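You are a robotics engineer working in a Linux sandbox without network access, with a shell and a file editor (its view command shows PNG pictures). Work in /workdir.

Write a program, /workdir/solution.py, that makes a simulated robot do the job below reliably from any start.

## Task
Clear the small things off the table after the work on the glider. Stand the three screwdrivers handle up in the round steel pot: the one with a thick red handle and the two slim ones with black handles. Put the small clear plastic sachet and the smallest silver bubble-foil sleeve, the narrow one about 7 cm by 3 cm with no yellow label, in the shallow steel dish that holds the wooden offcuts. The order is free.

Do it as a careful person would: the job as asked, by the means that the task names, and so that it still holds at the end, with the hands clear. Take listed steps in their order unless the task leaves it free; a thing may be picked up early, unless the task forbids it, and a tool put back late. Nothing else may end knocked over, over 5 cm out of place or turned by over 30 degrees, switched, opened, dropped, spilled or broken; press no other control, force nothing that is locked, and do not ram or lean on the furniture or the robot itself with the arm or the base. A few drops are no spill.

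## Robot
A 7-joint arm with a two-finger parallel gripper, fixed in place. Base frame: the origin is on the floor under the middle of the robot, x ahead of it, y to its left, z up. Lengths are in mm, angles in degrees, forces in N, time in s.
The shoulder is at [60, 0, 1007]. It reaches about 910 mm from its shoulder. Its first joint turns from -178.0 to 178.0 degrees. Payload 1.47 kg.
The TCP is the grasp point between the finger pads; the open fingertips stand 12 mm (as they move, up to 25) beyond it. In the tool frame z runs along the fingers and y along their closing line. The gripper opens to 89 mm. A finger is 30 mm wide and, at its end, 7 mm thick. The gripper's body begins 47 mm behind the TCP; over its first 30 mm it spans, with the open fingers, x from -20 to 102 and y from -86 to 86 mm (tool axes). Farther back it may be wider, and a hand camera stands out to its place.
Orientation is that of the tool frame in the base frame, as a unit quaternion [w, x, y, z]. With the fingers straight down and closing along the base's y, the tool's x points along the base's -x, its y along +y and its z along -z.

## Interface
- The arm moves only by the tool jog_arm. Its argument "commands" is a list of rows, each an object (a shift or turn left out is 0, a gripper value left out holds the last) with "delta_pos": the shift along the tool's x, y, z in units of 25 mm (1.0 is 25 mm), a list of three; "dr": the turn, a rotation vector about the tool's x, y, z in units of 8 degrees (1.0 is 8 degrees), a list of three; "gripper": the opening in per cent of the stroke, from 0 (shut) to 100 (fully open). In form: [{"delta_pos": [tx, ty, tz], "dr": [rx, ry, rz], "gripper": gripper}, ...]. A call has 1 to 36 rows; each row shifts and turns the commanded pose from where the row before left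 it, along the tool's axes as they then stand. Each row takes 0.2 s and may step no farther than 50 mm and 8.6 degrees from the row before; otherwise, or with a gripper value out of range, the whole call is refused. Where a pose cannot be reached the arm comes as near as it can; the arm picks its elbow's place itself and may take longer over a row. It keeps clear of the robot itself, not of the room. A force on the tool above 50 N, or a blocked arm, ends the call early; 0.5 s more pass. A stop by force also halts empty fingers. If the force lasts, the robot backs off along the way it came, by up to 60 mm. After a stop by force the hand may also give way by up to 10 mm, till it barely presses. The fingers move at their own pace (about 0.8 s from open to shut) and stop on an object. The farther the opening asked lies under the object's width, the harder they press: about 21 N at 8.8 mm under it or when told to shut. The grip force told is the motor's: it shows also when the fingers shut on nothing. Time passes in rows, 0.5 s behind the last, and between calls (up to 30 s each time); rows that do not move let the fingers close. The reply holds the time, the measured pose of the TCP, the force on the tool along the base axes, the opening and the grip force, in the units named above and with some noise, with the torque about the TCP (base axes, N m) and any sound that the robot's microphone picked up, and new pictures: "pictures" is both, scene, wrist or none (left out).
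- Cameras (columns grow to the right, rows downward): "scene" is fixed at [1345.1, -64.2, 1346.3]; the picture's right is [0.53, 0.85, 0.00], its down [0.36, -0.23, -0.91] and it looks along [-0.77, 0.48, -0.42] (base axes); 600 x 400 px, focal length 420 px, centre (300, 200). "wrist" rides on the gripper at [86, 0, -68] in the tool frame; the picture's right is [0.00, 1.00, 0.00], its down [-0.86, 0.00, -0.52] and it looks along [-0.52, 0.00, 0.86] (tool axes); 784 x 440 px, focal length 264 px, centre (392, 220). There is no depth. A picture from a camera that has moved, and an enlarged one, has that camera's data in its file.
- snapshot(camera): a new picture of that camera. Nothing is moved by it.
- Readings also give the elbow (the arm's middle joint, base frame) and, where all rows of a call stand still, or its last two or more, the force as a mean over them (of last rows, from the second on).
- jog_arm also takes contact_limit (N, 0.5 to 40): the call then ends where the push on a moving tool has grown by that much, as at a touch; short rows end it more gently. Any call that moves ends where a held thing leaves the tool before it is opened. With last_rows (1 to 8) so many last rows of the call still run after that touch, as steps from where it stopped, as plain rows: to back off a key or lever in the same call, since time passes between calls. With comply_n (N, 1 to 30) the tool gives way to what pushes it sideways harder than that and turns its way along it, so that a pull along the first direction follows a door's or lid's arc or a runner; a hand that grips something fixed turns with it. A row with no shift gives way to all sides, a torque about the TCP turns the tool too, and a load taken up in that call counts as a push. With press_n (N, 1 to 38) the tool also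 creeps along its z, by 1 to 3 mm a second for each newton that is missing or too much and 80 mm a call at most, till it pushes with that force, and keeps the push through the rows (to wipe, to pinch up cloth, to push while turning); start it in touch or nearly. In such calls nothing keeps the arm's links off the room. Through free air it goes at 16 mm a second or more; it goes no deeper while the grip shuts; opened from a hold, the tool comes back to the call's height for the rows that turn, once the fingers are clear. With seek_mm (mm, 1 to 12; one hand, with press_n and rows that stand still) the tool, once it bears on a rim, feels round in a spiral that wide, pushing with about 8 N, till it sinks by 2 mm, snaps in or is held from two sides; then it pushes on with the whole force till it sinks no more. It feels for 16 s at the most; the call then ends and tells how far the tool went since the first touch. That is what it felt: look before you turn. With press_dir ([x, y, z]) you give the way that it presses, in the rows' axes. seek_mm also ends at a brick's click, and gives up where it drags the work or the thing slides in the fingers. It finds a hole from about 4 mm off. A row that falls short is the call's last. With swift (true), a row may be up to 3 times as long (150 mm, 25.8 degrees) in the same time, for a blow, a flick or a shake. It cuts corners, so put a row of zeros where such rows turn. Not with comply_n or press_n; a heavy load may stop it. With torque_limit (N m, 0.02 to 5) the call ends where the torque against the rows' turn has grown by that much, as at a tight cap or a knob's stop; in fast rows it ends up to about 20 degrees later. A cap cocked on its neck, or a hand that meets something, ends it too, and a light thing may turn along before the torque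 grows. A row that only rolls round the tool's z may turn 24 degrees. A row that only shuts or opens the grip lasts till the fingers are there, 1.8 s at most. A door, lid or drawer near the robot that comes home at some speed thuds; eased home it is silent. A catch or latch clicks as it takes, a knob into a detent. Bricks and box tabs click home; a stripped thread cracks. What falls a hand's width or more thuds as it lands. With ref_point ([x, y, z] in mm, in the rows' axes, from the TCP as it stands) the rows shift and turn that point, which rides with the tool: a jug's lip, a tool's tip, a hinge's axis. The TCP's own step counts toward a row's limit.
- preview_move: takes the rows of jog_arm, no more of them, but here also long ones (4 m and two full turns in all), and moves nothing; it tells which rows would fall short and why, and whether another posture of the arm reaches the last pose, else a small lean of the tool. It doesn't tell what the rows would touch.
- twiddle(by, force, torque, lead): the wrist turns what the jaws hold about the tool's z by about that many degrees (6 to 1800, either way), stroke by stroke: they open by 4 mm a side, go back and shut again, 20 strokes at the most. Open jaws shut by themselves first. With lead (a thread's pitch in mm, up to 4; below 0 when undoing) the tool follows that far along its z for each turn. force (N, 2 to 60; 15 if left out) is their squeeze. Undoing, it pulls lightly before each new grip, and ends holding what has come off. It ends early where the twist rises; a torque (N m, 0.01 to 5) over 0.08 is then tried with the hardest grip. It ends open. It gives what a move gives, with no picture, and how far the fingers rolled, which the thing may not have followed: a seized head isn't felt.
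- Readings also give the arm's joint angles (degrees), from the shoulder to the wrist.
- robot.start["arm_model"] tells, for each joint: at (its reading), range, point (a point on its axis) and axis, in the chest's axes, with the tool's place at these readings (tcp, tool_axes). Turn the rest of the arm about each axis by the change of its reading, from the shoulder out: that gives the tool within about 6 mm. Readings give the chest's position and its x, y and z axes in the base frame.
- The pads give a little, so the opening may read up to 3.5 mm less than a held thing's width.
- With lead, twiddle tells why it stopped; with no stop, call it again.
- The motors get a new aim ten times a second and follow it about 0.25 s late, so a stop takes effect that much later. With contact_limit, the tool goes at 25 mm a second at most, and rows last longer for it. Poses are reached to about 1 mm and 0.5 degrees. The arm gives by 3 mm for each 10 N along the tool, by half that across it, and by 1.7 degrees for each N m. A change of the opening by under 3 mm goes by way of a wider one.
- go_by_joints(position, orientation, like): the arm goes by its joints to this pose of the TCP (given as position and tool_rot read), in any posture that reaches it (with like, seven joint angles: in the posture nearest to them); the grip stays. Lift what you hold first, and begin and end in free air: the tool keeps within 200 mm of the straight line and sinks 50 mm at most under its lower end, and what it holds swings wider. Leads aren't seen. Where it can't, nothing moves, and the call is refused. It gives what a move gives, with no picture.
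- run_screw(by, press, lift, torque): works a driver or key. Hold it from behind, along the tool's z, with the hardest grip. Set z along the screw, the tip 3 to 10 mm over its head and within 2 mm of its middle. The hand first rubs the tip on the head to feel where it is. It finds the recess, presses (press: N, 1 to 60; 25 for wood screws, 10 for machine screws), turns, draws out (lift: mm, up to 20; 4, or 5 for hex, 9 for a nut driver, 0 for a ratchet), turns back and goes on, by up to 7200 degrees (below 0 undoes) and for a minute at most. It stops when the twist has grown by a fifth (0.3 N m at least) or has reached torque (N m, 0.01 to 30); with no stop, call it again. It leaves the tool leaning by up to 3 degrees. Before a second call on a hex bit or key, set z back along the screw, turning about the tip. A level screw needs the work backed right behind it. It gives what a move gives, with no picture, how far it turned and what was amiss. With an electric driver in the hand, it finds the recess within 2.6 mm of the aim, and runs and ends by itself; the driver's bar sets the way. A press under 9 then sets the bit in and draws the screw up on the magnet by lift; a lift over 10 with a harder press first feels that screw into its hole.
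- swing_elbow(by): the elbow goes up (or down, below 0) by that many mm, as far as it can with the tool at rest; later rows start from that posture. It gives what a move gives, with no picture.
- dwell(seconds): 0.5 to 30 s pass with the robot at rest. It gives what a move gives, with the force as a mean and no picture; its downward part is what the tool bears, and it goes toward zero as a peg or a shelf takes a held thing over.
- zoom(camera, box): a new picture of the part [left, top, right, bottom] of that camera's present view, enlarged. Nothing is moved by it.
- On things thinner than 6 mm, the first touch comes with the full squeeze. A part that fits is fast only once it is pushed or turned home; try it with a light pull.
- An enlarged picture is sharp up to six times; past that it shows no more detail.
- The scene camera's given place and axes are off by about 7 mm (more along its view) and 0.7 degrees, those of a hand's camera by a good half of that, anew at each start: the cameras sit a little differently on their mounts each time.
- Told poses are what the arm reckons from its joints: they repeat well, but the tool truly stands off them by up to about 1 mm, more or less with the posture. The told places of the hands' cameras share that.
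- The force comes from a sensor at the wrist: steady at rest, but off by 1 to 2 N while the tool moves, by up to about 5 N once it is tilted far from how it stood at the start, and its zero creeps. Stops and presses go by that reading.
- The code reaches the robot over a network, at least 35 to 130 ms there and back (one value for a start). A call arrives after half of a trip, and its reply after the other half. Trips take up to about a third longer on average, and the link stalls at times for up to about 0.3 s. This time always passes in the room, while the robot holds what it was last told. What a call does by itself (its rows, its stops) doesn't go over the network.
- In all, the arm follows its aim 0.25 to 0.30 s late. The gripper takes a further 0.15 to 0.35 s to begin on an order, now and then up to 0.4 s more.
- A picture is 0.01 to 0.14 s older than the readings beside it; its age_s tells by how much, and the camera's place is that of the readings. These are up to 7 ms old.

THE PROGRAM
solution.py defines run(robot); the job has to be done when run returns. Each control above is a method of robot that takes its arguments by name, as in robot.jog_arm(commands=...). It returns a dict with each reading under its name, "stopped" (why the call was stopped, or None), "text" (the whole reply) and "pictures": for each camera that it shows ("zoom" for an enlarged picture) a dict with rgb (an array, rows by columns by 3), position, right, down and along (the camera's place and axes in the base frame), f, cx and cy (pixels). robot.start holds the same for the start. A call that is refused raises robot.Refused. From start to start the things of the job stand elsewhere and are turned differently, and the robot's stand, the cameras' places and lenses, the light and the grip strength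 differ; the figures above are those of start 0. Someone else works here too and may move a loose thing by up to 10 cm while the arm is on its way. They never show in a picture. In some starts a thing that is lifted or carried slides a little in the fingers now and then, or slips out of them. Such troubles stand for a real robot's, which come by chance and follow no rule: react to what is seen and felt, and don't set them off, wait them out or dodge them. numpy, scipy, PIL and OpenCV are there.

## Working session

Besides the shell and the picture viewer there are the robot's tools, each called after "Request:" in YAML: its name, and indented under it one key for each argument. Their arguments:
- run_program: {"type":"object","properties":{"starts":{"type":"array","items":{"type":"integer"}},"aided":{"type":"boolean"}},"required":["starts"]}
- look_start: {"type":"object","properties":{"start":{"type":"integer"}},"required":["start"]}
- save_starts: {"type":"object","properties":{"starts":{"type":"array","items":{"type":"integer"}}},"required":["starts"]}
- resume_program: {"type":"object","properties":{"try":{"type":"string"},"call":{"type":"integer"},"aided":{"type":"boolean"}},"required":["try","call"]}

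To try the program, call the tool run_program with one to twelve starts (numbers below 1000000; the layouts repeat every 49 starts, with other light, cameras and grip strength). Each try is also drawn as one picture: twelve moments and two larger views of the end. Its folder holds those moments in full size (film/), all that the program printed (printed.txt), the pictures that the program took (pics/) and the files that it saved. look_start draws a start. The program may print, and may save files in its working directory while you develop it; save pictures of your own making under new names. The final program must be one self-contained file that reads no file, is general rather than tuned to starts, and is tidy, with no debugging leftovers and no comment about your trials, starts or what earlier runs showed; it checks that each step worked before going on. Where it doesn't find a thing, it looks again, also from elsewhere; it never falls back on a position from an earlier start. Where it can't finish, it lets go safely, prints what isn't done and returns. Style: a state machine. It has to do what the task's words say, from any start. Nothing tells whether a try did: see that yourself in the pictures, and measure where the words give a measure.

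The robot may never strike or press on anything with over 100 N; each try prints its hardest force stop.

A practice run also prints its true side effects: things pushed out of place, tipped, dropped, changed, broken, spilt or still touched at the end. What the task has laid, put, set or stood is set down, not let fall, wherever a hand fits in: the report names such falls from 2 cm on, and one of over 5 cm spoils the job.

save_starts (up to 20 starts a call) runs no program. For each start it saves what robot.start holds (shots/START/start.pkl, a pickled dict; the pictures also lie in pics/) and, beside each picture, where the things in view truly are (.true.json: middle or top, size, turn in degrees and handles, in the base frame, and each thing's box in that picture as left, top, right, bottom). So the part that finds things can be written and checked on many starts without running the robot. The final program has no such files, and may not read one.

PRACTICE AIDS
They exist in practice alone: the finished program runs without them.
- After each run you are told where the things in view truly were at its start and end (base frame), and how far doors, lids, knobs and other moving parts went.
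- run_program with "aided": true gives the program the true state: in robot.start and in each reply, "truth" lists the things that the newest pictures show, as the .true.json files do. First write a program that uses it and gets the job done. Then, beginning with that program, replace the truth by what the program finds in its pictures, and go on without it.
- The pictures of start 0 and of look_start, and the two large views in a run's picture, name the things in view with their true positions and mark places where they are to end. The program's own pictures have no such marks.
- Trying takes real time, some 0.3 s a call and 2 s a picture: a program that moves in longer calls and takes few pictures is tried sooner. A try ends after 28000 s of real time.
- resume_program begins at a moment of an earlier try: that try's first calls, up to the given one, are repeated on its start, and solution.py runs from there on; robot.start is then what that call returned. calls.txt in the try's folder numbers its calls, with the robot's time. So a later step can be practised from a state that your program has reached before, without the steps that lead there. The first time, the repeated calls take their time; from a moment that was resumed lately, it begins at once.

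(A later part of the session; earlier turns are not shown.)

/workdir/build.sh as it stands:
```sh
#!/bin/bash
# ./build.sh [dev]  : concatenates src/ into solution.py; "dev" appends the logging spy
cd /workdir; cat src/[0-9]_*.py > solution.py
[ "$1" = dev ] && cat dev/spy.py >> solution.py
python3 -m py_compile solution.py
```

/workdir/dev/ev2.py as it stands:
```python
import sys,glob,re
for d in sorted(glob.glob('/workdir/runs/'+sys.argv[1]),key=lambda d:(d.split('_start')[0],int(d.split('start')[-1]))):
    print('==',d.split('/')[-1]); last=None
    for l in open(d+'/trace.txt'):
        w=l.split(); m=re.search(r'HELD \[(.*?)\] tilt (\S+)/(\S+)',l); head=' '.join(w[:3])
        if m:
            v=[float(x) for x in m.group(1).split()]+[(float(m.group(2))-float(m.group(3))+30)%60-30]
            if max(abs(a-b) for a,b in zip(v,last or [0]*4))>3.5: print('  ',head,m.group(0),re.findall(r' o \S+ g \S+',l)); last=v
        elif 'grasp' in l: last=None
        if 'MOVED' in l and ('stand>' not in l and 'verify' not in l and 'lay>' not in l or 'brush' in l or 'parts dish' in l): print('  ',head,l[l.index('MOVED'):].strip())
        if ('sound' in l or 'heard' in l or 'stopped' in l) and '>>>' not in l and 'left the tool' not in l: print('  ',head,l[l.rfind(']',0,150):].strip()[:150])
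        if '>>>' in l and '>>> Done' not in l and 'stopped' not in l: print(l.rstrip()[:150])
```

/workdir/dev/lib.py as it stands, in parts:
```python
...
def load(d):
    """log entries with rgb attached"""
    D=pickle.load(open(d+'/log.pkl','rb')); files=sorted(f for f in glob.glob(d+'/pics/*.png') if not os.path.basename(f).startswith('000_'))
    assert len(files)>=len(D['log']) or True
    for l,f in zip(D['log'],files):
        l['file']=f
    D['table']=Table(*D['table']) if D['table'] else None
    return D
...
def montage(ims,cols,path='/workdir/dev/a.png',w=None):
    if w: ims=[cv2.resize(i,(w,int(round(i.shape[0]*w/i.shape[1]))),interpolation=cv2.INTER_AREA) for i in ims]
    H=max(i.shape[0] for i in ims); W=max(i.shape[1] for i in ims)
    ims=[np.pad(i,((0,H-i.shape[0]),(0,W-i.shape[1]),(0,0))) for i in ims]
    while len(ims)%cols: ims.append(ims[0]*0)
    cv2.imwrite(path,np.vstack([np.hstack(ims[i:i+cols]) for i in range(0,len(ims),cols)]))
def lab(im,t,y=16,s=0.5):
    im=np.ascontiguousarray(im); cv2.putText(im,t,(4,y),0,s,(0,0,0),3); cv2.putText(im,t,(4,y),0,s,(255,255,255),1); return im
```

Request:
run_program:
  starts: [131,66]
  aided: true

```text
start 131: the program ran to its end; ended at 244 s after 151 calls; force stops 0; side effects: none; picture: runs/028_start131/film.png
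truly, at the start (base frame, mm): hex driver middle [589.0, 476.0, 804.0], turned -151.0 degrees; brush pot middle [689.0, 175.0, 840.0], turned 88.0 degrees; foam model stand middle [761.0, 674.0, 943.0], turned -45.0 degrees; precision screwdriver middle [470.0, 4.0, 804.0], turned -62.0 degrees; flat screwdriver middle [366.0, 127.0, 809.0], turned 135.0 degrees; padded propeller sleeve middle [437.0, 504.0, 804.0], turned 124.0 degrees; parts dish middle [396.0, 382.0, 809.0], turned -45.0 degrees; small spares sachet middle [224.0, 394.0, 802.0], turned 86.0 degrees; balsa offcut middle [408.0, 350.0, 810.0], turned -65.0 degrees; balsa offcut middle [393.0, 382.0, 810.0], turned -95.0 degrees; balsa offcut middle [378.0, 414.0, 810.0], turned -125.0 degrees
truly, at the end (base frame, mm): hex driver middle [692.0, 170.0, 854.0], turned -44.0 degrees; brush pot middle [689.0, 175.0, 840.0], turned 88.0 degrees; foam model stand middle [761.0, 674.0, 943.0], turned -45.0 degrees; precision screwdriver middle [699.0, 175.0, 858.0], turned -39.0 degrees; flat screwdriver middle [366.0, 127.0, 809.0], turned 135.0 degrees; padded propeller sleeve middle [437.0, 504.0, 804.0], turned 124.0 degrees; parts dish middle [396.0, 382.0, 809.0], turned -45.0 degrees; small spares sachet middle [224.0, 394.0, 802.0], turned 86.0 degrees; balsa offcut middle [408.0, 350.0, 810.0], turned -65.0 degrees; balsa offcut middle [393.0, 382.0, 810.0], turned -95.0 degrees
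truly, parts that move: starboard aileron turns from -18 (shut) to 18 (open) degrees: 5.5 at the start, 5.5 to 5.5 on the way, 5.5 at the end; checker test button slides from 0 (shut) to 2 (open) mm: -0 at the start, -0 to -0 on the way, -0 at the end
scene
turn: no way to a free place with the all-black screwdriver
recover: stopped in row 11: the held thing left the tool
scene
turn: no way to a free place with the steel-capped black screwdriver

start 66: the program ran to its end; ended at 416 s after 249 calls; force stops 0; side effects: none; picture: runs/028_start66/film.png
truly, at the start (base frame, mm): hex driver middle [554.0, 441.0, 804.0], turned -151.0 degrees; brush pot middle [550.0, 252.0, 840.0], turned 66.0 degrees; foam model stand middle [726.0, 638.0, 943.0], turned -45.0 degrees; precision screwdriver middle [559.0, 33.0, 804.0], turned 116.0 degrees; flat screwdriver middle [260.0, 238.0, 809.0], turned -53.0 degrees; padded propeller sleeve middle [380.0, 471.0, 804.0], turned -76.0 degrees; parts dish middle [361.0, 346.0, 809.0], turned -45.0 degrees; small spares sachet middle [248.0, 413.0, 802.0], turned -21.0 degrees; balsa offcut middle [373.0, 315.0, 810.0], turned -65.0 degrees; balsa offcut middle [358.0, 346.0, 810.0], turned -95.0 degrees; balsa offcut middle [343.0, 378.0, 810.0], turned -125.0 degrees; starboard aileron middle [747.0, 452.0, 1086.0], turned to 5.5 degrees (shut -18.0, open 18.0)
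truly, at the end (base frame, mm): hex driver middle [553.0, 246.0, 854.0], turned -30.0 degrees; brush pot middle [550.0, 252.0, 840.0], turned 66.0 degrees; foam model stand middle [726.0, 638.0, 943.0], turned -45.0 degrees; precision screwdriver middle [559.0, 254.0, 858.0], turned -25.0 degrees; flat screwdriver middle [260.0, 238.0, 809.0], turned -53.0 degrees; padded propeller sleeve middle [380.0, 471.0, 804.0], turned -76.0 degrees; parts dish middle [361.0, 346.0, 809.0], turned -45.0 degrees; small spares sachet middle [248.0, 413.0, 802.0], turned -21.0 degrees; balsa offcut middle [373.0, 315.0, 810.0], turned -65.0 degrees; balsa offcut middle [358.0, 346.0, 810.0], turned -95.0 degrees; balsa offcut middle [343.0, 378.0, 810.0], turned -125.0 degrees; starboard aileron middle [747.0, 452.0, 1086.0], turned to 5.5 degrees (shut -18.0, open 18.0); hex key holder middle [725.0, 295.0, 810.0], turned 147.0 degrees
truly, parts that move: starboard aileron turns from -18 (shut) to 18 (open) degrees: 5.5 at the start, 5.5 to 5.5 on the way, 5.5 at the end; port aileron turns from -18 (shut) to 18 (open) degrees: 0 at the start, 0 to 0 on the way, 0 at the end; checker test button slides from 0 (shut) to 2 (open) mm: -0 at the start, -0 to -0 on the way, -0 at the end
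scene
scene
grasp: the steel-capped black screwdriver no longer shows in its place
scene
The steel-capped black screwdriver was not found
The steel-capped black screwdriver does not show in the steel pot
```

```bash
cd /workdir; ./build.sh dev
```

```text
(no output)
```

Request:
run_program:
  starts: [131,147,149,152,155,158,161,164,167,170,173,176]
  aided: true

```text
start 131: the program ran to its end; ended at 446 s after 302 calls; force stops 0; side effects: none; picture: runs/029_start131/film.png
truly, at the start (base frame, mm): hex driver middle [589.0, 476.0, 804.0], turned -151.0 degrees; brush pot middle [689.0, 175.0, 840.0], turned 88.0 degrees; foam model stand middle [761.0, 674.0, 943.0], turned -45.0 degrees; precision screwdriver middle [470.0, 4.0, 804.0], turned -62.0 degrees; flat screwdriver middle [366.0, 127.0, 809.0], turned 135.0 degrees; padded propeller sleeve middle [437.0, 504.0, 804.0], turned 124.0 degrees; parts dish middle [396.0, 382.0, 809.0], turned -45.0 degrees; small spares sachet middle [224.0, 394.0, 802.0], turned 86.0 degrees; balsa offcut middle [408.0, 350.0, 810.0], turned -65.0 degrees; balsa offcut middle [393.0, 382.0, 810.0], turned -95.0 degrees; balsa offcut middle [378.0, 414.0, 810.0], turned -125.0 degrees
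truly, at the end (base frame, mm): hex driver middle [689.0, 166.0, 854.0], turned -47.0 degrees; brush pot middle [689.0, 175.0, 840.0], turned 88.0 degrees; foam model stand middle [761.0, 674.0, 943.0], turned -45.0 degrees; precision screwdriver middle [699.0, 174.0, 858.0], turned -49.0 degrees; flat screwdriver middle [693.0, 170.0, 875.0], turned -52.0 degrees; padded propeller sleeve middle [426.0, 386.0, 808.0], turned 120.0 degrees; parts dish middle [398.0, 383.0, 809.0], turned -44.0 degrees; small spares sachet middle [355.0, 390.0, 806.0], turned 85.0 degrees; balsa offcut middle [410.0, 351.0, 810.0], turned -64.0 degrees; balsa offcut middle [395.0, 383.0, 810.0], turned -94.0 degrees; balsa offcut middle [379.0, 415.0, 810.0], turned -124.0 degrees
truly, parts that move: starboard aileron turns from -18 (shut) to 18 (open) degrees: 5.5 at the start, 5.5 to 5.5 on the way, 5.5 at the end; checker test button slides from 0 (shut) to 2 (open) mm: -0 at the start, -0 to -0 on the way, -0 at the end; port aileron turns from -18 (shut) to 18 (open) degrees: 0 at the start, 0 to 0 on the way, 0 at the end
approach: the steel-capped black screwdriver no longer shows in its place
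grasp: stopped in row 6: the held thing left the tool
stand: stopped in row 11: the held thing left the tool
stand: stopped in row 13: the held thing left the tool

start 147: the program ran to its end; ended at 356 s after 235 calls; force stops 0; side effects: none; picture: runs/029_start147/film.png
truly, at the start (base frame, mm): hex driver middle [589.0, 476.0, 804.0], turned -151.0 degrees; brush pot middle [650.0, 234.0, 840.0], turned 22.0 degrees; foam model stand middle [762.0, 673.0, 943.0], turned -45.0 degrees; precision screwdriver middle [588.0, -24.0, 804.0], turned 39.0 degrees; flat screwdriver middle [487.0, 70.0, 809.0], turned 88.0 degrees; padded propeller sleeve middle [280.0, 583.0, 804.0], turned 69.0 degrees; parts dish middle [396.0, 382.0, 809.0], turned -45.0 degrees; small spares sachet middle [196.0, 441.0, 802.0], turned -86.0 degrees; balsa offcut middle [378.0, 414.0, 810.0], turned -125.0 degrees; balsa offcut middle [393.0, 382.0, 810.0], turned -95.0 degrees; balsa offcut middle [408.0, 350.0, 810.0], turned -65.0 degrees
truly, at the end (base frame, mm): hex driver middle [655.0, 226.0, 855.0], turned -16.0 degrees; brush pot middle [650.0, 234.0, 840.0], turned 22.0 degrees; foam model stand middle [762.0, 673.0, 943.0], turned -45.0 degrees; precision screwdriver middle [645.0, 224.0, 858.0], turned -65.0 degrees; flat screwdriver middle [658.0, 234.0, 875.0], turned -40.0 degrees; padded propeller sleeve middle [422.0, 387.0, 808.0], turned 118.0 degrees; parts dish middle [395.0, 383.0, 809.0], turned -45.0 degrees; small spares sachet middle [359.0, 394.0, 806.0], turned -104.0 degrees; balsa offcut middle [407.0, 351.0, 810.0], turned -65.0 degrees; balsa offcut middle [395.0, 382.0, 810.0], turned -83.0 degrees; balsa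 offcut middle [378.0, 415.0, 810.0], turned -125.0 degrees
truly, parts that move: starboard aileron turns from -18 (shut) to 18 (open) degrees: 5.5 at the start, 5.5 to 5.5 on the way, 5.5 at the end; checker test button slides from 0 (shut) to 2 (open) mm: -0 at the start, -0 to -0 on the way, -0 at the end; port aileron turns from -18 (shut) to 18 (open) degrees: 0 at the start, 0 to 0 on the way, 0 at the end; servo tester knob turns from -70 (shut) to 70 (open) degrees: 0 at the start, 0 to 0 on the way, 0 at the end
grasp: the all-black screwdriver no longer shows in its place

start 149: the program ran to its end; ended at 358 s after 229 calls; force stops 0; side effects: none; picture: runs/029_start149/film.png
truly, at the start (base frame, mm): hex driver middle [654.0, -80.0, 804.0], turned 164.0 degrees; brush pot middle [536.0, -282.0, 840.0], turned 4.0 degrees; foam model stand middle [915.0, -63.0, 943.0], turned -90.0 degrees; precision screwdriver middle [595.0, -476.0, 804.0], turned -137.0 degrees; flat screwdriver middle [377.0, -329.0, 809.0], turned 35.0 degrees; padded propeller sleeve middle [458.0, 176.0, 804.0], turned -54.0 degrees; parts dish middle [450.0, -10.0, 809.0], turned -90.0 degrees; small spares sachet middle [364.0, 198.0, 802.0], turned 68.0 degrees; balsa offcut middle [436.0, -41.0, 810.0], turned -110.0 degrees; balsa offcut middle [448.0, -8.0, 810.0], turned -140.0 degrees; balsa offcut middle [460.0, 25.0, 810.0], turned -170.0 degrees; starboard aileron middle [798.0, -209.0, 1086.0], turned to 5.5 degrees (shut -18.0, open 18.0)
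truly, at the end (base frame, mm): hex driver middle [531.0, -288.0, 854.0], turned -85.0 degrees; brush pot middle [536.0, -282.0, 840.0], turned 4.0 degrees; foam model stand middle [915.0, -63.0, 943.0], turned -90.0 degrees; precision screwdriver middle [542.0, -289.0, 858.0], turned -89.0 degrees; flat screwdriver middle [536.0, -287.0, 876.0], turned -88.0 degrees; padded propeller sleeve middle [473.0, -25.0, 808.0], turned 73.0 degrees; parts dish middle [452.0, -10.0, 809.0], turned -90.0 degrees; small spares sachet middle [426.0, 25.0, 806.0], turned 39.0 degrees; balsa offcut middle [449.0, -8.0, 810.0], turned -139.0 degrees; balsa offcut middle [461.0, 25.0, 810.0], turned -170.0 degrees; balsa offcut middle [438.0, -42.0, 810.0], turned -110.0 degrees; port aileron middle [801.0, 109.0, 1086.0], turned to 0.0 degrees (shut -18.0, open 18.0); carbon glider wing middle [819.0, -50.0, 1095.0], turned -90.0 degrees; starboard servo lead middle [837.0, -88.0, 1093.0]; starboard aileron middle [798.0, -209.0, 1086.0], turned to 5.5 degrees (shut -18.0, open 18.0); padded wing sleeve middle [716.0, -24.0, 806.0], turned -90.0 degrees
truly, parts that move: starboard aileron turns from -18 (shut) to 18 (open) degrees: 5.5 at the start, 5.5 to 5.5 on the way, 5.5 at the end; port aileron turns from -18 (shut) to 18 (open) degrees: 0 at the start, 0 to 0 on the way, 0 at the end; servo tester knob turns from -70 (shut) to 70 (open) degrees: 0 at the start, 0 to 0 on the way, 0 at the end; checker test button slides from 0 (shut) to 2 (open) mm: -0 at the start, -0 to -0 on the way, -0 at the end

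start 152: the program ran to its end; ended at 332 s after 208 calls; force stops 0; side effects: none; picture: runs/029_start152/film.png
truly, at the start (base frame, mm): hex driver middle [589.0, 476.0, 804.0], turned -151.0 degrees; brush pot middle [575.0, 301.0, 840.0], turned -96.0 degrees; foam model stand middle [761.0, 674.0, 943.0], turned -45.0 degrees; precision screwdriver middle [567.0, 139.0, 804.0], turned -59.0 degrees; flat screwdriver middle [332.0, 172.0, 809.0], turned 172.0 degrees; padded propeller sleeve middle [379.0, 560.0, 804.0], turned -131.0 degrees; parts dish middle [396.0, 382.0, 809.0], turned -45.0 degrees; small spares sachet middle [171.0, 489.0, 802.0], turned 48.0 degrees; balsa offcut middle [408.0, 350.0, 810.0], turned -65.0 degrees; balsa offcut middle [393.0, 382.0, 810.0], turned -95.0 degrees; balsa offcut middle [378.0, 414.0, 810.0], turned -125.0 degrees
truly, at the end (base frame, mm): brush pot middle [575.0, 301.0, 840.0], turned -96.0 degrees; foam model stand middle [761.0, 674.0, 943.0], turned -45.0 degrees; precision screwdriver middle [573.0, 311.0, 859.0], turned 122.0 degrees; flat screwdriver middle [576.0, 307.0, 875.0], turned 112.0 degrees; padded propeller sleeve middle [423.0, 394.0, 808.0], turned 118.0 degrees; parts dish middle [394.0, 388.0, 809.0], turned -45.0 degrees; small spares sachet middle [356.0, 392.0, 806.0], turned 83.0 degrees; balsa offcut middle [405.0, 356.0, 810.0], turned -62.0 degrees; balsa offcut middle [399.0, 384.0, 810.0], turned -72.0 degrees; balsa offcut middle [377.0, 420.0, 810.0], turned -125.0 degrees
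truly, parts that move: starboard aileron turns from -18 (shut) to 18 (open) degrees: 5.5 at the start, 5.5 to 5.5 on the way, 5.5 at the end; checker test button slides from 0 (shut) to 2 (open) mm: -0 at the start, -0 to -0 on the way, -0 at the end; port aileron turns from -18 (shut) to 18 (open) degrees: 0 at the start, 0 to 0 on the way, 0 at the end; second folding propeller half turns from 0 (shut) to 85 (open) degrees: -0 at the start, -0 to -0 on the way, -0 at the end

start 155: the program ran to its end; ended at 399 s after 259 calls; force stops 0; side effects: none; picture: runs/029_start155/film.png
truly, at the start (base frame, mm): hex driver middle [589.0, 406.0, 804.0], turned -151.0 degrees; brush pot middle [736.0, 128.0, 840.0], turned -71.0 degrees; foam model stand middle [762.0, 603.0, 943.0], turned -45.0 degrees; precision screwdriver middle [668.0, -147.0, 804.0], turned 52.0 degrees; flat screwdriver middle [501.0, -61.0, 809.0], turned -26.0 degrees; padded propeller sleeve middle [305.0, 532.0, 804.0], turned -92.0 degrees; parts dish middle [396.0, 311.0, 809.0], turned -45.0 degrees; small spares sachet middle [274.0, 390.0, 802.0], turned -71.0 degrees; balsa offcut middle [378.0, 343.0, 810.0], turned -125.0 degrees; balsa offcut middle [393.0, 311.0, 810.0], turned -95.0 degrees; port aileron middle [560.0, 643.0, 1086.0], turned to 0.0 degrees (shut -18.0, open 18.0); balsa offcut middle [408.0, 279.0, 810.0], turned -65.0 degrees
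truly, at the end (base frame, mm): hex driver middle [745.0, 125.0, 854.0], turned -76.0 degrees; brush pot middle [736.0, 128.0, 840.0], turned -71.0 degrees; foam model stand middle [762.0, 603.0, 943.0], turned -45.0 degrees; flat screwdriver middle [742.0, 138.0, 872.0], turned 59.0 degrees; padded propeller sleeve middle [421.0, 317.0, 808.0], turned 118.0 degrees; parts dish middle [394.0, 315.0, 809.0], turned -46.0 degrees; small spares sachet middle [357.0, 326.0, 806.0], turned -112.0 degrees; balsa offcut middle [405.0, 282.0, 810.0], turned -66.0 degrees; balsa offcut middle [392.0, 314.0, 810.0], turned -90.0 degrees; balsa offcut middle [377.0, 347.0, 810.0], turned -126.0 degrees; port aileron middle [560.0, 643.0, 1086.0], turned to 0.0 degrees (shut -18.0, open 18.0); carbon glider wing middle [685.0, 544.0, 1095.0], turned -45.0 degrees
truly, parts that move: port aileron turns from -18 (shut) to 18 (open) degrees: 0 at the start, 0 to 0 on the way, 0 at the end; starboard aileron turns from -18 (shut) to 18 (open) degrees: 5.5 at the start, 5.5 to 5.5 on the way, 5.5 at the end; checker test button slides from 0 (shut) to 2 (open) mm: -0 at the start, -0 to -0 on the way, -0 at the end; charger mode dial turns from -35 (shut) to 35 (open) degrees: -35 at the start, -35 to -35 on the way, -35 at the end; servo tester knob turns from -70 (shut) to 70 (open) degrees: 0 at the start, 0 to 0 on the way, 0 at the end
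turn: stopped in row 9: the held thing left the tool

start 158: the program ran to its end; ended at 383 s after 259 calls; force stops 0; side effects: none; picture: runs/029_start158/film.png
truly, at the start (base frame, mm): hex driver middle [554.0, 441.0, 804.0], turned -151.0 degrees; brush pot middle [627.0, 209.0, 840.0], turned -55.0 degrees; foam model stand middle [726.0, 638.0, 943.0], turned -45.0 degrees; precision screwdriver middle [391.0, 139.0, 804.0], turned -161.0 degrees; flat screwdriver middle [620.0, -51.0, 809.0], turned -42.0 degrees; padded propeller sleeve middle [259.0, 576.0, 804.0], turned 162.0 degrees; parts dish middle [360.0, 347.0, 809.0], turned -45.0 degrees; small spares sachet middle [116.0, 409.0, 802.0], turned -121.0 degrees; balsa offcut middle [373.0, 315.0, 810.0], turned -65.0 degrees; balsa offcut middle [358.0, 347.0, 810.0], turned -95.0 degrees; balsa offcut middle [343.0, 378.0, 810.0], turned -125.0 degrees; port aileron middle [524.0, 679.0, 1086.0], turned to 0.0 degrees (shut -18.0, open 18.0); carbon glider wing middle [650.0, 579.0, 1095.0], turned -45.0 degrees; starboard aileron middle [747.0, 452.0, 1086.0], turned to 5.5 degrees (shut -18.0, open 18.0); padded wing sleeve middle [559.0, 525.0, 806.0], turned -45.0 degrees
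truly, at the end (base frame, mm): hex driver middle [642.0, 205.0, 859.0], turned 7.0 degrees; brush pot middle [627.0, 209.0, 840.0], turned -55.0 degrees; foam model stand middle [726.0, 638.0, 943.0], turned -45.0 degrees; flat screwdriver middle [625.0, 203.0, 875.0], turned -70.0 degrees; padded propeller sleeve middle [388.0, 353.0, 808.0], turned 120.0 degrees; parts dish middle [362.0, 348.0, 809.0], turned -44.0 degrees; small spares sachet middle [324.0, 361.0, 806.0], turned -96.0 degrees; balsa offcut middle [374.0, 316.0, 810.0], turned -64.0 degrees; balsa offcut middle [359.0, 348.0, 810.0], turned -94.0 degrees; balsa offcut middle [344.0, 379.0, 810.0], turned -124.0 degrees; port aileron middle [524.0, 679.0, 1086.0], turned to 0.0 degrees (shut -18.0, open 18.0); carbon glider wing middle [650.0, 579.0, 1095.0], turned -45.0 degrees
truly, parts that move: port aileron turns from -18 (shut) to 18 (open) degrees: 0 at the start, 0 to 0 on the way, 0 at the end; starboard aileron turns from -18 (shut) to 18 (open) degrees: 5.5 at the start, 5.5 to 5.5 on the way, 5.5 at the end; checker test button slides from 0 (shut) to 2 (open) mm: -0 at the start, -0 to -0 on the way, -0 at the end; second folding propeller half turns from 0 (shut) to 85 (open) degrees: -0 at the start, -0 to -0 on the way, -0 at the end; servo tester knob turns from -70 (shut) to 70 (open) degrees: 0 at the start, 0 to 0 on the way, 0 at the end
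grasp: the red screwdriver no longer shows in its place
lay: stopped in row 9: the held thing left the tool

start 161: the program ran to its end; ended at 300 s after 190 calls; force stops 0; side effects: none; picture: runs/029_start161/film.png
truly, at the start (base frame, mm): hex driver middle [519.0, 476.0, 804.0], turned -151.0 degrees; brush pot middle [527.0, 284.0, 840.0], turned 126.0 degrees; foam model stand middle [691.0, 674.0, 943.0], turned -45.0 degrees; precision screwdriver middle [489.0, 82.0, 804.0], turned 120.0 degrees; flat screwdriver middle [400.0, 224.0, 809.0], turned 114.0 degrees; padded propeller sleeve middle [235.0, 546.0, 804.0], turned -142.0 degrees; parts dish middle [325.0, 382.0, 809.0], turned -45.0 degrees; small spares sachet middle [139.0, 415.0, 802.0], turned -23.0 degrees; balsa offcut middle [307.0, 414.0, 810.0], turned -125.0 degrees; balsa offcut middle [322.0, 382.0, 810.0], turned -95.0 degrees; balsa offcut middle [337.0, 350.0, 810.0], turned -65.0 degrees
truly, at the end (base frame, mm): hex driver middle [530.0, 292.0, 854.0], turned 120.0 degrees; brush pot middle [527.0, 284.0, 840.0], turned 126.0 degrees; foam model stand middle [691.0, 674.0, 943.0], turned -45.0 degrees; precision screwdriver middle [518.0, 288.0, 858.0], turned 114.0 degrees; flat screwdriver middle [528.0, 290.0, 875.0], turned 104.0 degrees; padded propeller sleeve middle [348.0, 384.0, 808.0], turned 110.0 degrees; parts dish middle [324.0, 383.0, 809.0], turned -45.0 degrees; small spares sachet middle [286.0, 394.0, 806.0], turned -110.0 degrees; balsa offcut middle [336.0, 351.0, 810.0], turned -65.0 degrees; balsa offcut middle [320.0, 382.0, 810.0], turned -94.0 degrees; balsa offcut middle [307.0, 415.0, 810.0], turned -125.0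 degrees; port aileron middle [489.0, 714.0, 1086.0], turned to 0.0 degrees (shut -18.0, open 18.0); port servo lead middle [639.0, 606.0, 1096.0]; carbon glider wing middle [614.0, 615.0, 1095.0], turned -45.0 degrees
truly, parts that move: port aileron turns from -18 (shut) to 18 (open) degrees: 0 at the start, 0 to 0 on the way, 0 at the end; starboard aileron turns from -18 (shut) to 18 (open) degrees: 5.5 at the start, 5.5 to 5.5 on the way, 5.5 at the end; servo tester knob turns from -70 (shut) to 70 (open) degrees: 0 at the start, 0 to 0 on the way, 0 at the end

start 164: the program ran to its end; ended at 314 s after 185 calls; force stops 0; side effects: none; picture: runs/029_start164/film.png
truly, at the start (base frame, mm): hex driver middle [554.0, 441.0, 804.0], turned -151.0 degrees; brush pot middle [550.0, 252.0, 840.0], turned 66.0 degrees; foam model stand middle [726.0, 638.0, 943.0], turned -45.0 degrees; precision screwdriver middle [559.0, 33.0, 804.0], turned 116.0 degrees; flat screwdriver middle [260.0, 238.0, 809.0], turned -53.0 degrees; padded propeller sleeve middle [380.0, 471.0, 804.0], turned -76.0 degrees; parts dish middle [361.0, 346.0, 809.0], turned -45.0 degrees; small spares sachet middle [248.0, 413.0, 802.0], turned -21.0 degrees; balsa offcut middle [343.0, 378.0, 810.0], turned -125.0 degrees; balsa offcut middle [358.0, 346.0, 810.0], turned -95.0 degrees; balsa offcut middle [373.0, 315.0, 810.0], turned -65.0 degrees
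truly, at the end (base frame, mm): hex driver middle [553.0, 243.0, 854.0], turned -20.0 degrees; brush pot middle [550.0, 252.0, 840.0], turned 66.0 degrees; foam model stand middle [726.0, 638.0, 943.0], turned -45.0 degrees; precision screwdriver middle [559.0, 253.0, 857.0], turned -26.0 degrees; flat screwdriver middle [552.0, 245.0, 875.0], turned -31.0 degrees; padded propeller sleeve middle [386.0, 361.0, 808.0], turned 117.0 degrees; parts dish middle [359.0, 353.0, 809.0], turned -44.0 degrees; small spares sachet middle [329.0, 362.0, 806.0], turned -93.0 degrees; balsa offcut middle [370.0, 320.0, 810.0], turned -57.0 degrees; balsa offcut middle [365.0, 350.0, 810.0], turned -70.0 degrees; balsa offcut middle [341.0, 385.0, 810.0], turned -124.0 degrees; port aileron middle [524.0, 679.0, 1086.0], turned to 0.0 degrees (shut -18.0, open 18.0); carbon glider wing middle [650.0, 579.0, 1095.0], turned -45.0 degrees
truly, parts that move: port aileron turns from -18 (shut) to 18 (open) degrees: 0 at the start, 0 to 0 on the way, 0 at the end; starboard aileron turns from -18 (shut) to 18 (open) degrees: 5.5 at the start, 5.5 to 5.5 on the way, 5.5 at the end

start 167: the program ran to its end; ended at 298 s after 183 calls; force stops 0; side effects: none; picture: runs/029_start167/film.png
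truly, at the start (base frame, mm): hex driver middle [554.0, 441.0, 804.0], turned -151.0 degrees; brush pot middle [534.0, 211.0, 840.0], turned -175.0 degrees; foam model stand middle [726.0, 638.0, 943.0], turned -45.0 degrees; precision screwdriver middle [551.0, -5.0, 804.0], turned 175.0 degrees; flat screwdriver middle [424.0, 115.0, 809.0], turned 150.0 degrees; padded propeller sleeve middle [320.0, 472.0, 804.0], turned -61.0 degrees; parts dish middle [361.0, 346.0, 809.0], turned -45.0 degrees; small spares sachet middle [247.0, 300.0, 802.0], turned -173.0 degrees; balsa offcut middle [343.0, 378.0, 810.0], turned -125.0 degrees; port aileron middle [524.0, 679.0, 1086.0], turned to 0.0 degrees (shut -18.0, open 18.0); balsa offcut middle [358.0, 346.0, 810.0], turned -95.0 degrees; balsa offcut middle [373.0, 315.0, 810.0], turned -65.0 degrees; carbon glider wing middle [650.0, 579.0, 1095.0], turned -45.0 degrees; second folding propeller half middle [527.0, 762.0, 1044.0], turned to -0.0 degrees (shut 0.0, open 85.0); padded wing sleeve middle [559.0, 525.0, 806.0], turned -45.0 degrees; padded tail sleeve middle [476.0, 634.0, 805.0], turned -45.0 degrees
truly, at the end (base frame, mm): hex driver middle [535.0, 204.0, 854.0], turned -36.0 degrees; brush pot middle [534.0, 211.0, 840.0], turned -175.0 degrees; foam model stand middle [726.0, 638.0, 943.0], turned -45.0 degrees; precision screwdriver middle [544.0, 212.0, 858.0], turned -38.0 degrees; flat screwdriver middle [538.0, 208.0, 875.0], turned -45.0 degrees; padded propeller sleeve middle [388.0, 355.0, 808.0], turned 113.0 degrees; parts dish middle [360.0, 349.0, 809.0], turned -45.0 degrees; small spares sachet middle [319.0, 356.0, 806.0], turned 84.0 degrees; balsa offcut middle [372.0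, 317.0, 810.0], turned -65.0 degrees; balsa offcut middle [359.0, 349.0, 810.0], turned -94.0 degrees; balsa offcut middle [343.0, 381.0, 810.0], turned -125.0 degrees
truly, parts that move: port aileron turns from -18 (shut) to 18 (open) degrees: 0 at the start, 0 to 0 on the way, 0 at the end; second folding propeller half turns from 0 (shut) to 85 (open) degrees: -0 at the start, -0 to -0 on the way, -0 at the end; starboard aileron turns from -18 (shut) to 18 (open) degrees: 5.5 at the start, 5.5 to 5.5 on the way, 5.5 at the end

start 170: the program ran to its end; ended at 326 s after 208 calls; force stops 0; side effects: none; picture: runs/029_start170/film.png
truly, at the start (base frame, mm): hex driver middle [654.0, -30.0, 804.0], turned 164.0 degrees; brush pot middle [493.0, -120.0, 840.0], turned 99.0 degrees; foam model stand middle [915.0, -12.0, 943.0], turned -90.0 degrees; precision screwdriver middle [361.0, -344.0, 804.0], turned -137.0 degrees; flat screwdriver middle [312.0, -219.0, 809.0], turned 169.0 degrees; padded propeller sleeve middle [476.0, 275.0, 804.0], turned 139.0 degrees; parts dish middle [450.0, 40.0, 809.0], turned -90.0 degrees; small spares sachet middle [355.0, 195.0, 802.0], turned 101.0 degrees
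truly, at the end (base frame, mm): hex driver middle [500.0, -118.0, 854.0], turned 63.0 degrees; brush pot middle [493.0, -120.0, 840.0], turned 99.0 degrees; foam model stand middle [915.0, -12.0, 943.0], turned -90.0 degrees; precision screwdriver middle [492.0, -111.0, 858.0], turned 59.0 degrees; flat screwdriver middle [497.0, -116.0, 875.0], turned 55.0 degrees; padded propeller sleeve middle [477.0, 29.0, 808.0], turned 74.0 degrees; parts dish middle [454.0, 40.0, 809.0], turned -89.0 degrees; small spares sachet middle [429.0, 78.0, 806.0], turned 32.0 degrees; balsa offcut middle [451.0, 42.0, 810.0], turned -138.0 degrees; balsa offcut middle [463.0, 75.0, 810.0], turned -169.0 degrees; balsa offcut middle [439.0, 9.0, 810.0], turned -106.0 degrees; port aileron middle [801.0, 159.0, 1086.0], turned to 0.0 degrees (shut -18.0, open 18.0); carbon glider wing middle [819.0, 0.0, 1095.0], turned -90.0 degrees; starboard aileron middle [798.0, -158.0, 1086.0], turned to 5.5 degrees (shut -18.0, open 18.0); padded wing sleeve middle [716.0, 26.0, 806.0], turned -90.0 degrees; padded tail sleeve middle [735.0, 162.0, 805.0], turned -90.0 degrees
truly, parts that move: starboard aileron turns from -18 (shut) to 18 (open) degrees: 5.5 at the start, 5.5 to 5.5 on the way, 5.5 at the end; port aileron turns from -18 (shut) to 18 (open) degrees: 0 at the start, 0 to 0 on the way, 0 at the end; second folding propeller half turns from 0 (shut) to 85 (open) degrees: -0 at the start, -0 to -0 on the way, -0 at the end; servo tester knob turns from -70 (shut) to 70 (open) degrees: 0 at the start, 0 to 0 on the way, 0 at the end
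grasp: stopped in row 6: the held thing left the tool

start 173: the program ran to its end; ended at 360 s after 238 calls; force stops 0; side effects: none; picture: runs/029_start173/film.png
truly, at the start (base frame, mm): hex driver middle [625.0, 441.0, 804.0], turned -151.0 degrees; brush pot middle [683.0, 248.0, 840.0], turned -79.0 degrees; foam model stand middle [797.0, 638.0, 943.0], turned -45.0 degrees; precision screwdriver middle [680.0, -35.0, 804.0], turned -17.0 degrees; flat screwdriver middle [359.0, 167.0, 809.0], turned -165.0 degrees; padded propeller sleeve middle [290.0, 511.0, 804.0], turned -9.0 degrees; parts dish middle [431.0, 347.0, 809.0], turned -45.0 degrees; small spares sachet middle [209.0, 372.0, 802.0], turned -27.0 degrees; balsa offcut middle [443.0, 315.0, 810.0], turned -65.0 degrees; balsa offcut middle [428.0, 347.0, 810.0], turned -95.0 degrees; balsa offcut middle [414.0, 378.0, 810.0], turned -125.0 degrees
truly, at the end (base frame, mm): hex driver middle [684.0, 239.0, 854.0], turned -33.0 degrees; brush pot middle [683.0, 248.0, 840.0], turned -79.0 degrees; foam model stand middle [797.0, 638.0, 943.0], turned -45.0 degrees; precision screwdriver middle [692.0, 248.0, 858.0], turned -40.0 degrees; flat screwdriver middle [686.0, 243.0, 875.0], turned -34.0 degrees; padded propeller sleeve middle [457.0, 354.0, 808.0], turned 117.0 degrees; parts dish middle [430.0, 350.0, 809.0], turned -45.0 degrees; small spares sachet middle [396.0, 361.0, 806.0], turned -110.0 degrees; balsa offcut middle [442.0, 318.0, 810.0], turned -65.0 degrees; balsa offcut middle [429.0, 350.0, 810.0], turned -89.0 degrees; balsa offcut middle [412.0, 382.0, 810.0], turned -125.0 degrees
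truly, parts that move: starboard aileron turns from -18 (shut) to 18 (open) degrees: 5.5 at the start, 5.5 to 5.5 on the way, 5.5 at the end; checker test button slides from 0 (shut) to 2 (open) mm: -0 at the start, -0 to -0 on the way, -0 at the end; port aileron turns from -18 (shut) to 18 (open) degrees: 0 at the start, 0 to 0 on the way, 0 at the end; servo tester knob turns from -70 (shut) to 70 (open) degrees: 0 at the start, 0 to 0 on the way, 0 at the end
approach: the red screwdriver no longer shows in its place

start 176: the program ran to its end; ended at 289 s after 182 calls; force stops 0; side effects: none; picture: runs/029_start176/film.png
truly, at the start (base frame, mm): hex driver middle [653.0, -130.0, 804.0], turned 164.0 degrees; brush pot middle [537.0, -274.0, 840.0], turned 141.0 degrees; foam model stand middle [915.0, -113.0, 943.0], turned -90.0 degrees; precision screwdriver middle [311.0, -227.0, 804.0], turned 94.0 degrees; flat screwdriver middle [369.0, -261.0, 809.0], turned 106.0 degrees; padded propeller sleeve middle [538.0, 123.0, 804.0], turned -157.0 degrees; parts dish middle [450.0, -60.0, 809.0], turned -90.0 degrees; small spares sachet middle [321.0, 14.0, 802.0], turned 168.0 degrees; balsa offcut middle [436.0, -91.0, 810.0], turned -110.0 degrees; balsa offcut middle [448.0, -58.0, 810.0], turned -140.0 degrees; starboard aileron middle [798.0, -259.0, 1086.0], turned to 5.5 degrees (shut -18.0, open 18.0); balsa offcut middle [460.0, -25.0, 810.0], turned -170.0 degrees; starboard servo lead middle [837.0, -138.0, 1093.0]; carbon glider wing middle [819.0, -100.0, 1095.0], turned -90.0 degrees; hex key holder middle [671.0, -354.0, 810.0], turned 102.0 degrees; medium hex key middle [680.0, -356.0, 817.0], turned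 102.0 degrees
truly, at the end (base frame, mm): hex driver middle [530.0, -279.0, 854.0], turned -94.0 degrees; brush pot middle [537.0, -274.0, 840.0], turned 141.0 degrees; foam model stand middle [915.0, -113.0, 943.0], turned -90.0 degrees; precision screwdriver middle [544.0, -282.0, 858.0], turned -90.0 degrees; flat screwdriver middle [536.0, -280.0, 875.0], turned -95.0 degrees; padded propeller sleeve middle [475.0, -66.0, 808.0], turned 73.0 degrees; parts dish middle [452.0, -56.0, 809.0], turned -91.0 degrees; small spares sachet middle [434.0, -21.0, 806.0], turned -157.0 degrees; balsa offcut middle [450.0, -55.0, 810.0], turned -134.0 degrees; balsa offcut middle [437.0, -87.0, 810.0], turned -111.0 degrees; balsa offcut middle [462.0, -21.0, 810.0], turned -171.0 degrees; port aileron middle [801.0, 59.0, 1086.0], turned to 0.0 degrees (shut -18.0, open 18.0); carbon glider wing middle [819.0, -100.0, 1095.0], turned -90.0 degrees; starboard servo lead middle [837.0, -138.0, 1093.0]; starboard aileron middle [798.0, -259.0, 1086.0], turned to 5.5 degrees (shut -18.0, open 18.0); padded wing sleeve middle [716.0, -74.0, 806.0], turned -90.0 degrees
truly, parts that move: starboard aileron turns from -18 (shut) to 18 (open) degrees: 5.5 at the start, 5.5 to 5.5 on the way, 5.5 at the end; port aileron turns from -18 (shut) to 18 (open) degrees: 0 at the start, 0 to 0 on the way, 0 at the end; servo tester knob turns from -70 (shut) to 70 (open) degrees: 0 at the start, 0 to 0 on the way, 0 at the end; servo tester switch slides from 0 (shut) to 12 (open) mm: 0 at the start, 0 to 0 on the way, 0 at the end
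```

```bash
cd /workdir/dev; python3 ev2.py '029*' | cut -c1-130 | grep -v '>>>' | head -50; cat > /tmp/l.py <<'EOF'
import sys; sys.path.insert(0,'/workdir/dev')
from lib import *
ims=[]
for d in sorted(glob.glob('/workdir/runs/'+sys.argv[1])):
    D=load(d)
    for key in ('screwdriver','sachet'):
        l=[l for l in D['log'] if 'verify' in l['where'] and 'close' in l['where'] and key in l['thing']][-1]
        im=cv2.imread(l['file']); h,w=im.shape[:2]; s=min(h,w); im=im[(h-s)//2:(h+s)//2,(w-s)//2:(w+s)//2]
        ims.append(lab(cv2.resize(im,(240,240),interpolation=cv2.INTER_AREA),d.split('start')[-1]))
montage(ims,6)
EOF
cp /tmp/l.py last.py; python3 last.py '029*'
```

```text
== 029_start131
   65 t105 approach>travel MOVED precision screwdriver [77 -21 0] tilt 0
   113 t174 grasp>shift>move HELD [-22 -2 21] tilt 0/0 [' o 0.0 g 20.3']
   172 t265 stand>carry>travel HELD [-64 36 53] tilt 0/24 [' o 0.0 g 20.4']
   198 t298 stand>carry>travel HELD [-50 5 78] tilt 0/33 [' o 0.0 g 22.8']
== 029_start147
   38 t56 grasp>feel MOVED hex driver [-99 1 0] tilt 0
== 029_start149
   127 t201 grasp>shift>move HELD [6 -0 0] tilt 1/0 [' o 18.0 g 27.1']
== 029_start152
   165 t266 grasp>shift>move HELD [-4 -3 -0] tilt 0/0 [' o 24.4 g 11.1']
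   173 t281 lay>let_go>grip MOVED padded propeller sleeve [2 1 -7] tilt 0 MOVED parts dish [3 3 0] tilt 0
   193 t310 grasp>shift>move HELD [-4 -1 0] tilt 1/0 [' o 28.8 g 20.9']
   201 t325 lay>let_go>grip MOVED padded propeller sleeve [-4 4 0] tilt 0 MOVED parts dish [-5 3 0] tilt 0
== 029_start155
   76 t121 turn>set_down>carry>travel HELD [71 -22 27] tilt 180/0 [' o 0.0 g 23.1']
   132 t204 stand>lower_tip>feel HELD [1 -0 2] tilt 100/80 [' o 8.4 g 27.3']
   252 t391 lay>let_go>grip MOVED padded propeller sleeve [-3 2 0] tilt 0 MOVED parts dish [-3 3 0] tilt 0 MOVED small spares sach
== 029_start158
   125 t194 grasp>feel MOVED flat screwdriver [-89 2 0] tilt 0
   190 t290 grasp>shift>move HELD [-2 -4 -0] tilt 1/0 [' o 24.5 g 10.4']
   220 t334 lay>carry>travel HELD [-79 -99 35] tilt 0/0 [' o 26.0 g 0.3']
== 029_start161
   149 t242 lay>carry>travel HELD [-4 -2 -1] tilt 1/0 [' o 24.5 g 8.1']
   175 t277 grasp>shift>move HELD [4 1 -1] tilt 0/0 [' o 28.8 g 15.1']
== 029_start164
   139 t236 grasp>shift>move HELD [-4 -2 1] tilt 2/0 [' o 24.4 g 12.5']
   147 t254 lay>let_go>grip MOVED padded propeller sleeve [3 2 -6] tilt 0 MOVED parts dish [3 2 0] tilt 0
   170 t288 grasp>shift>move HELD [4 2 1] tilt 0/0 [' o 28.7 g 24.4']
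   178 t305 lay>let_go>grip MOVED padded propeller sleeve [-4 4 0] tilt 0 MOVED parts dish [-5 4 0] tilt 0
== 029_start167
== 029_start170
   144 t232 grasp>shift>move HELD [15 -4 30] tilt 0/0 [' o 20.7 g 0.1']
   165 t260 grasp>shift>move HELD [-5 -3 0] tilt 1/0 [' o 24.4 g 10.4']
   173 t276 lay>let_go>grip MOVED padded propeller sleeve [2 0 -5] tilt 0 MOVED parts dish [3 -1 0] tilt 0
== 029_start173
   127 t198 approach>travel MOVED flat screwdriver [78 -26 0] tilt 0
   161 t246 stand>lower_tip>feel HELD [4 0 1] tilt 86/86 [' o 18.0 g 27.8']
   223 t336 grasp>shift>move HELD [4 1 -0] tilt 0/0 [' o 28.8 g 16.4']
== 029_start176
   139 t225 grasp>shift>move HELD [-4 -3 0] tilt 0/0 [' o 24.3 g 10.5']
   175 t281 lay>let_go>grip MOVED padded propeller sleeve [-1 4 0] tilt 0 MOVED parts dish [0 5 0] tilt 0 MOVED small spares sache
```

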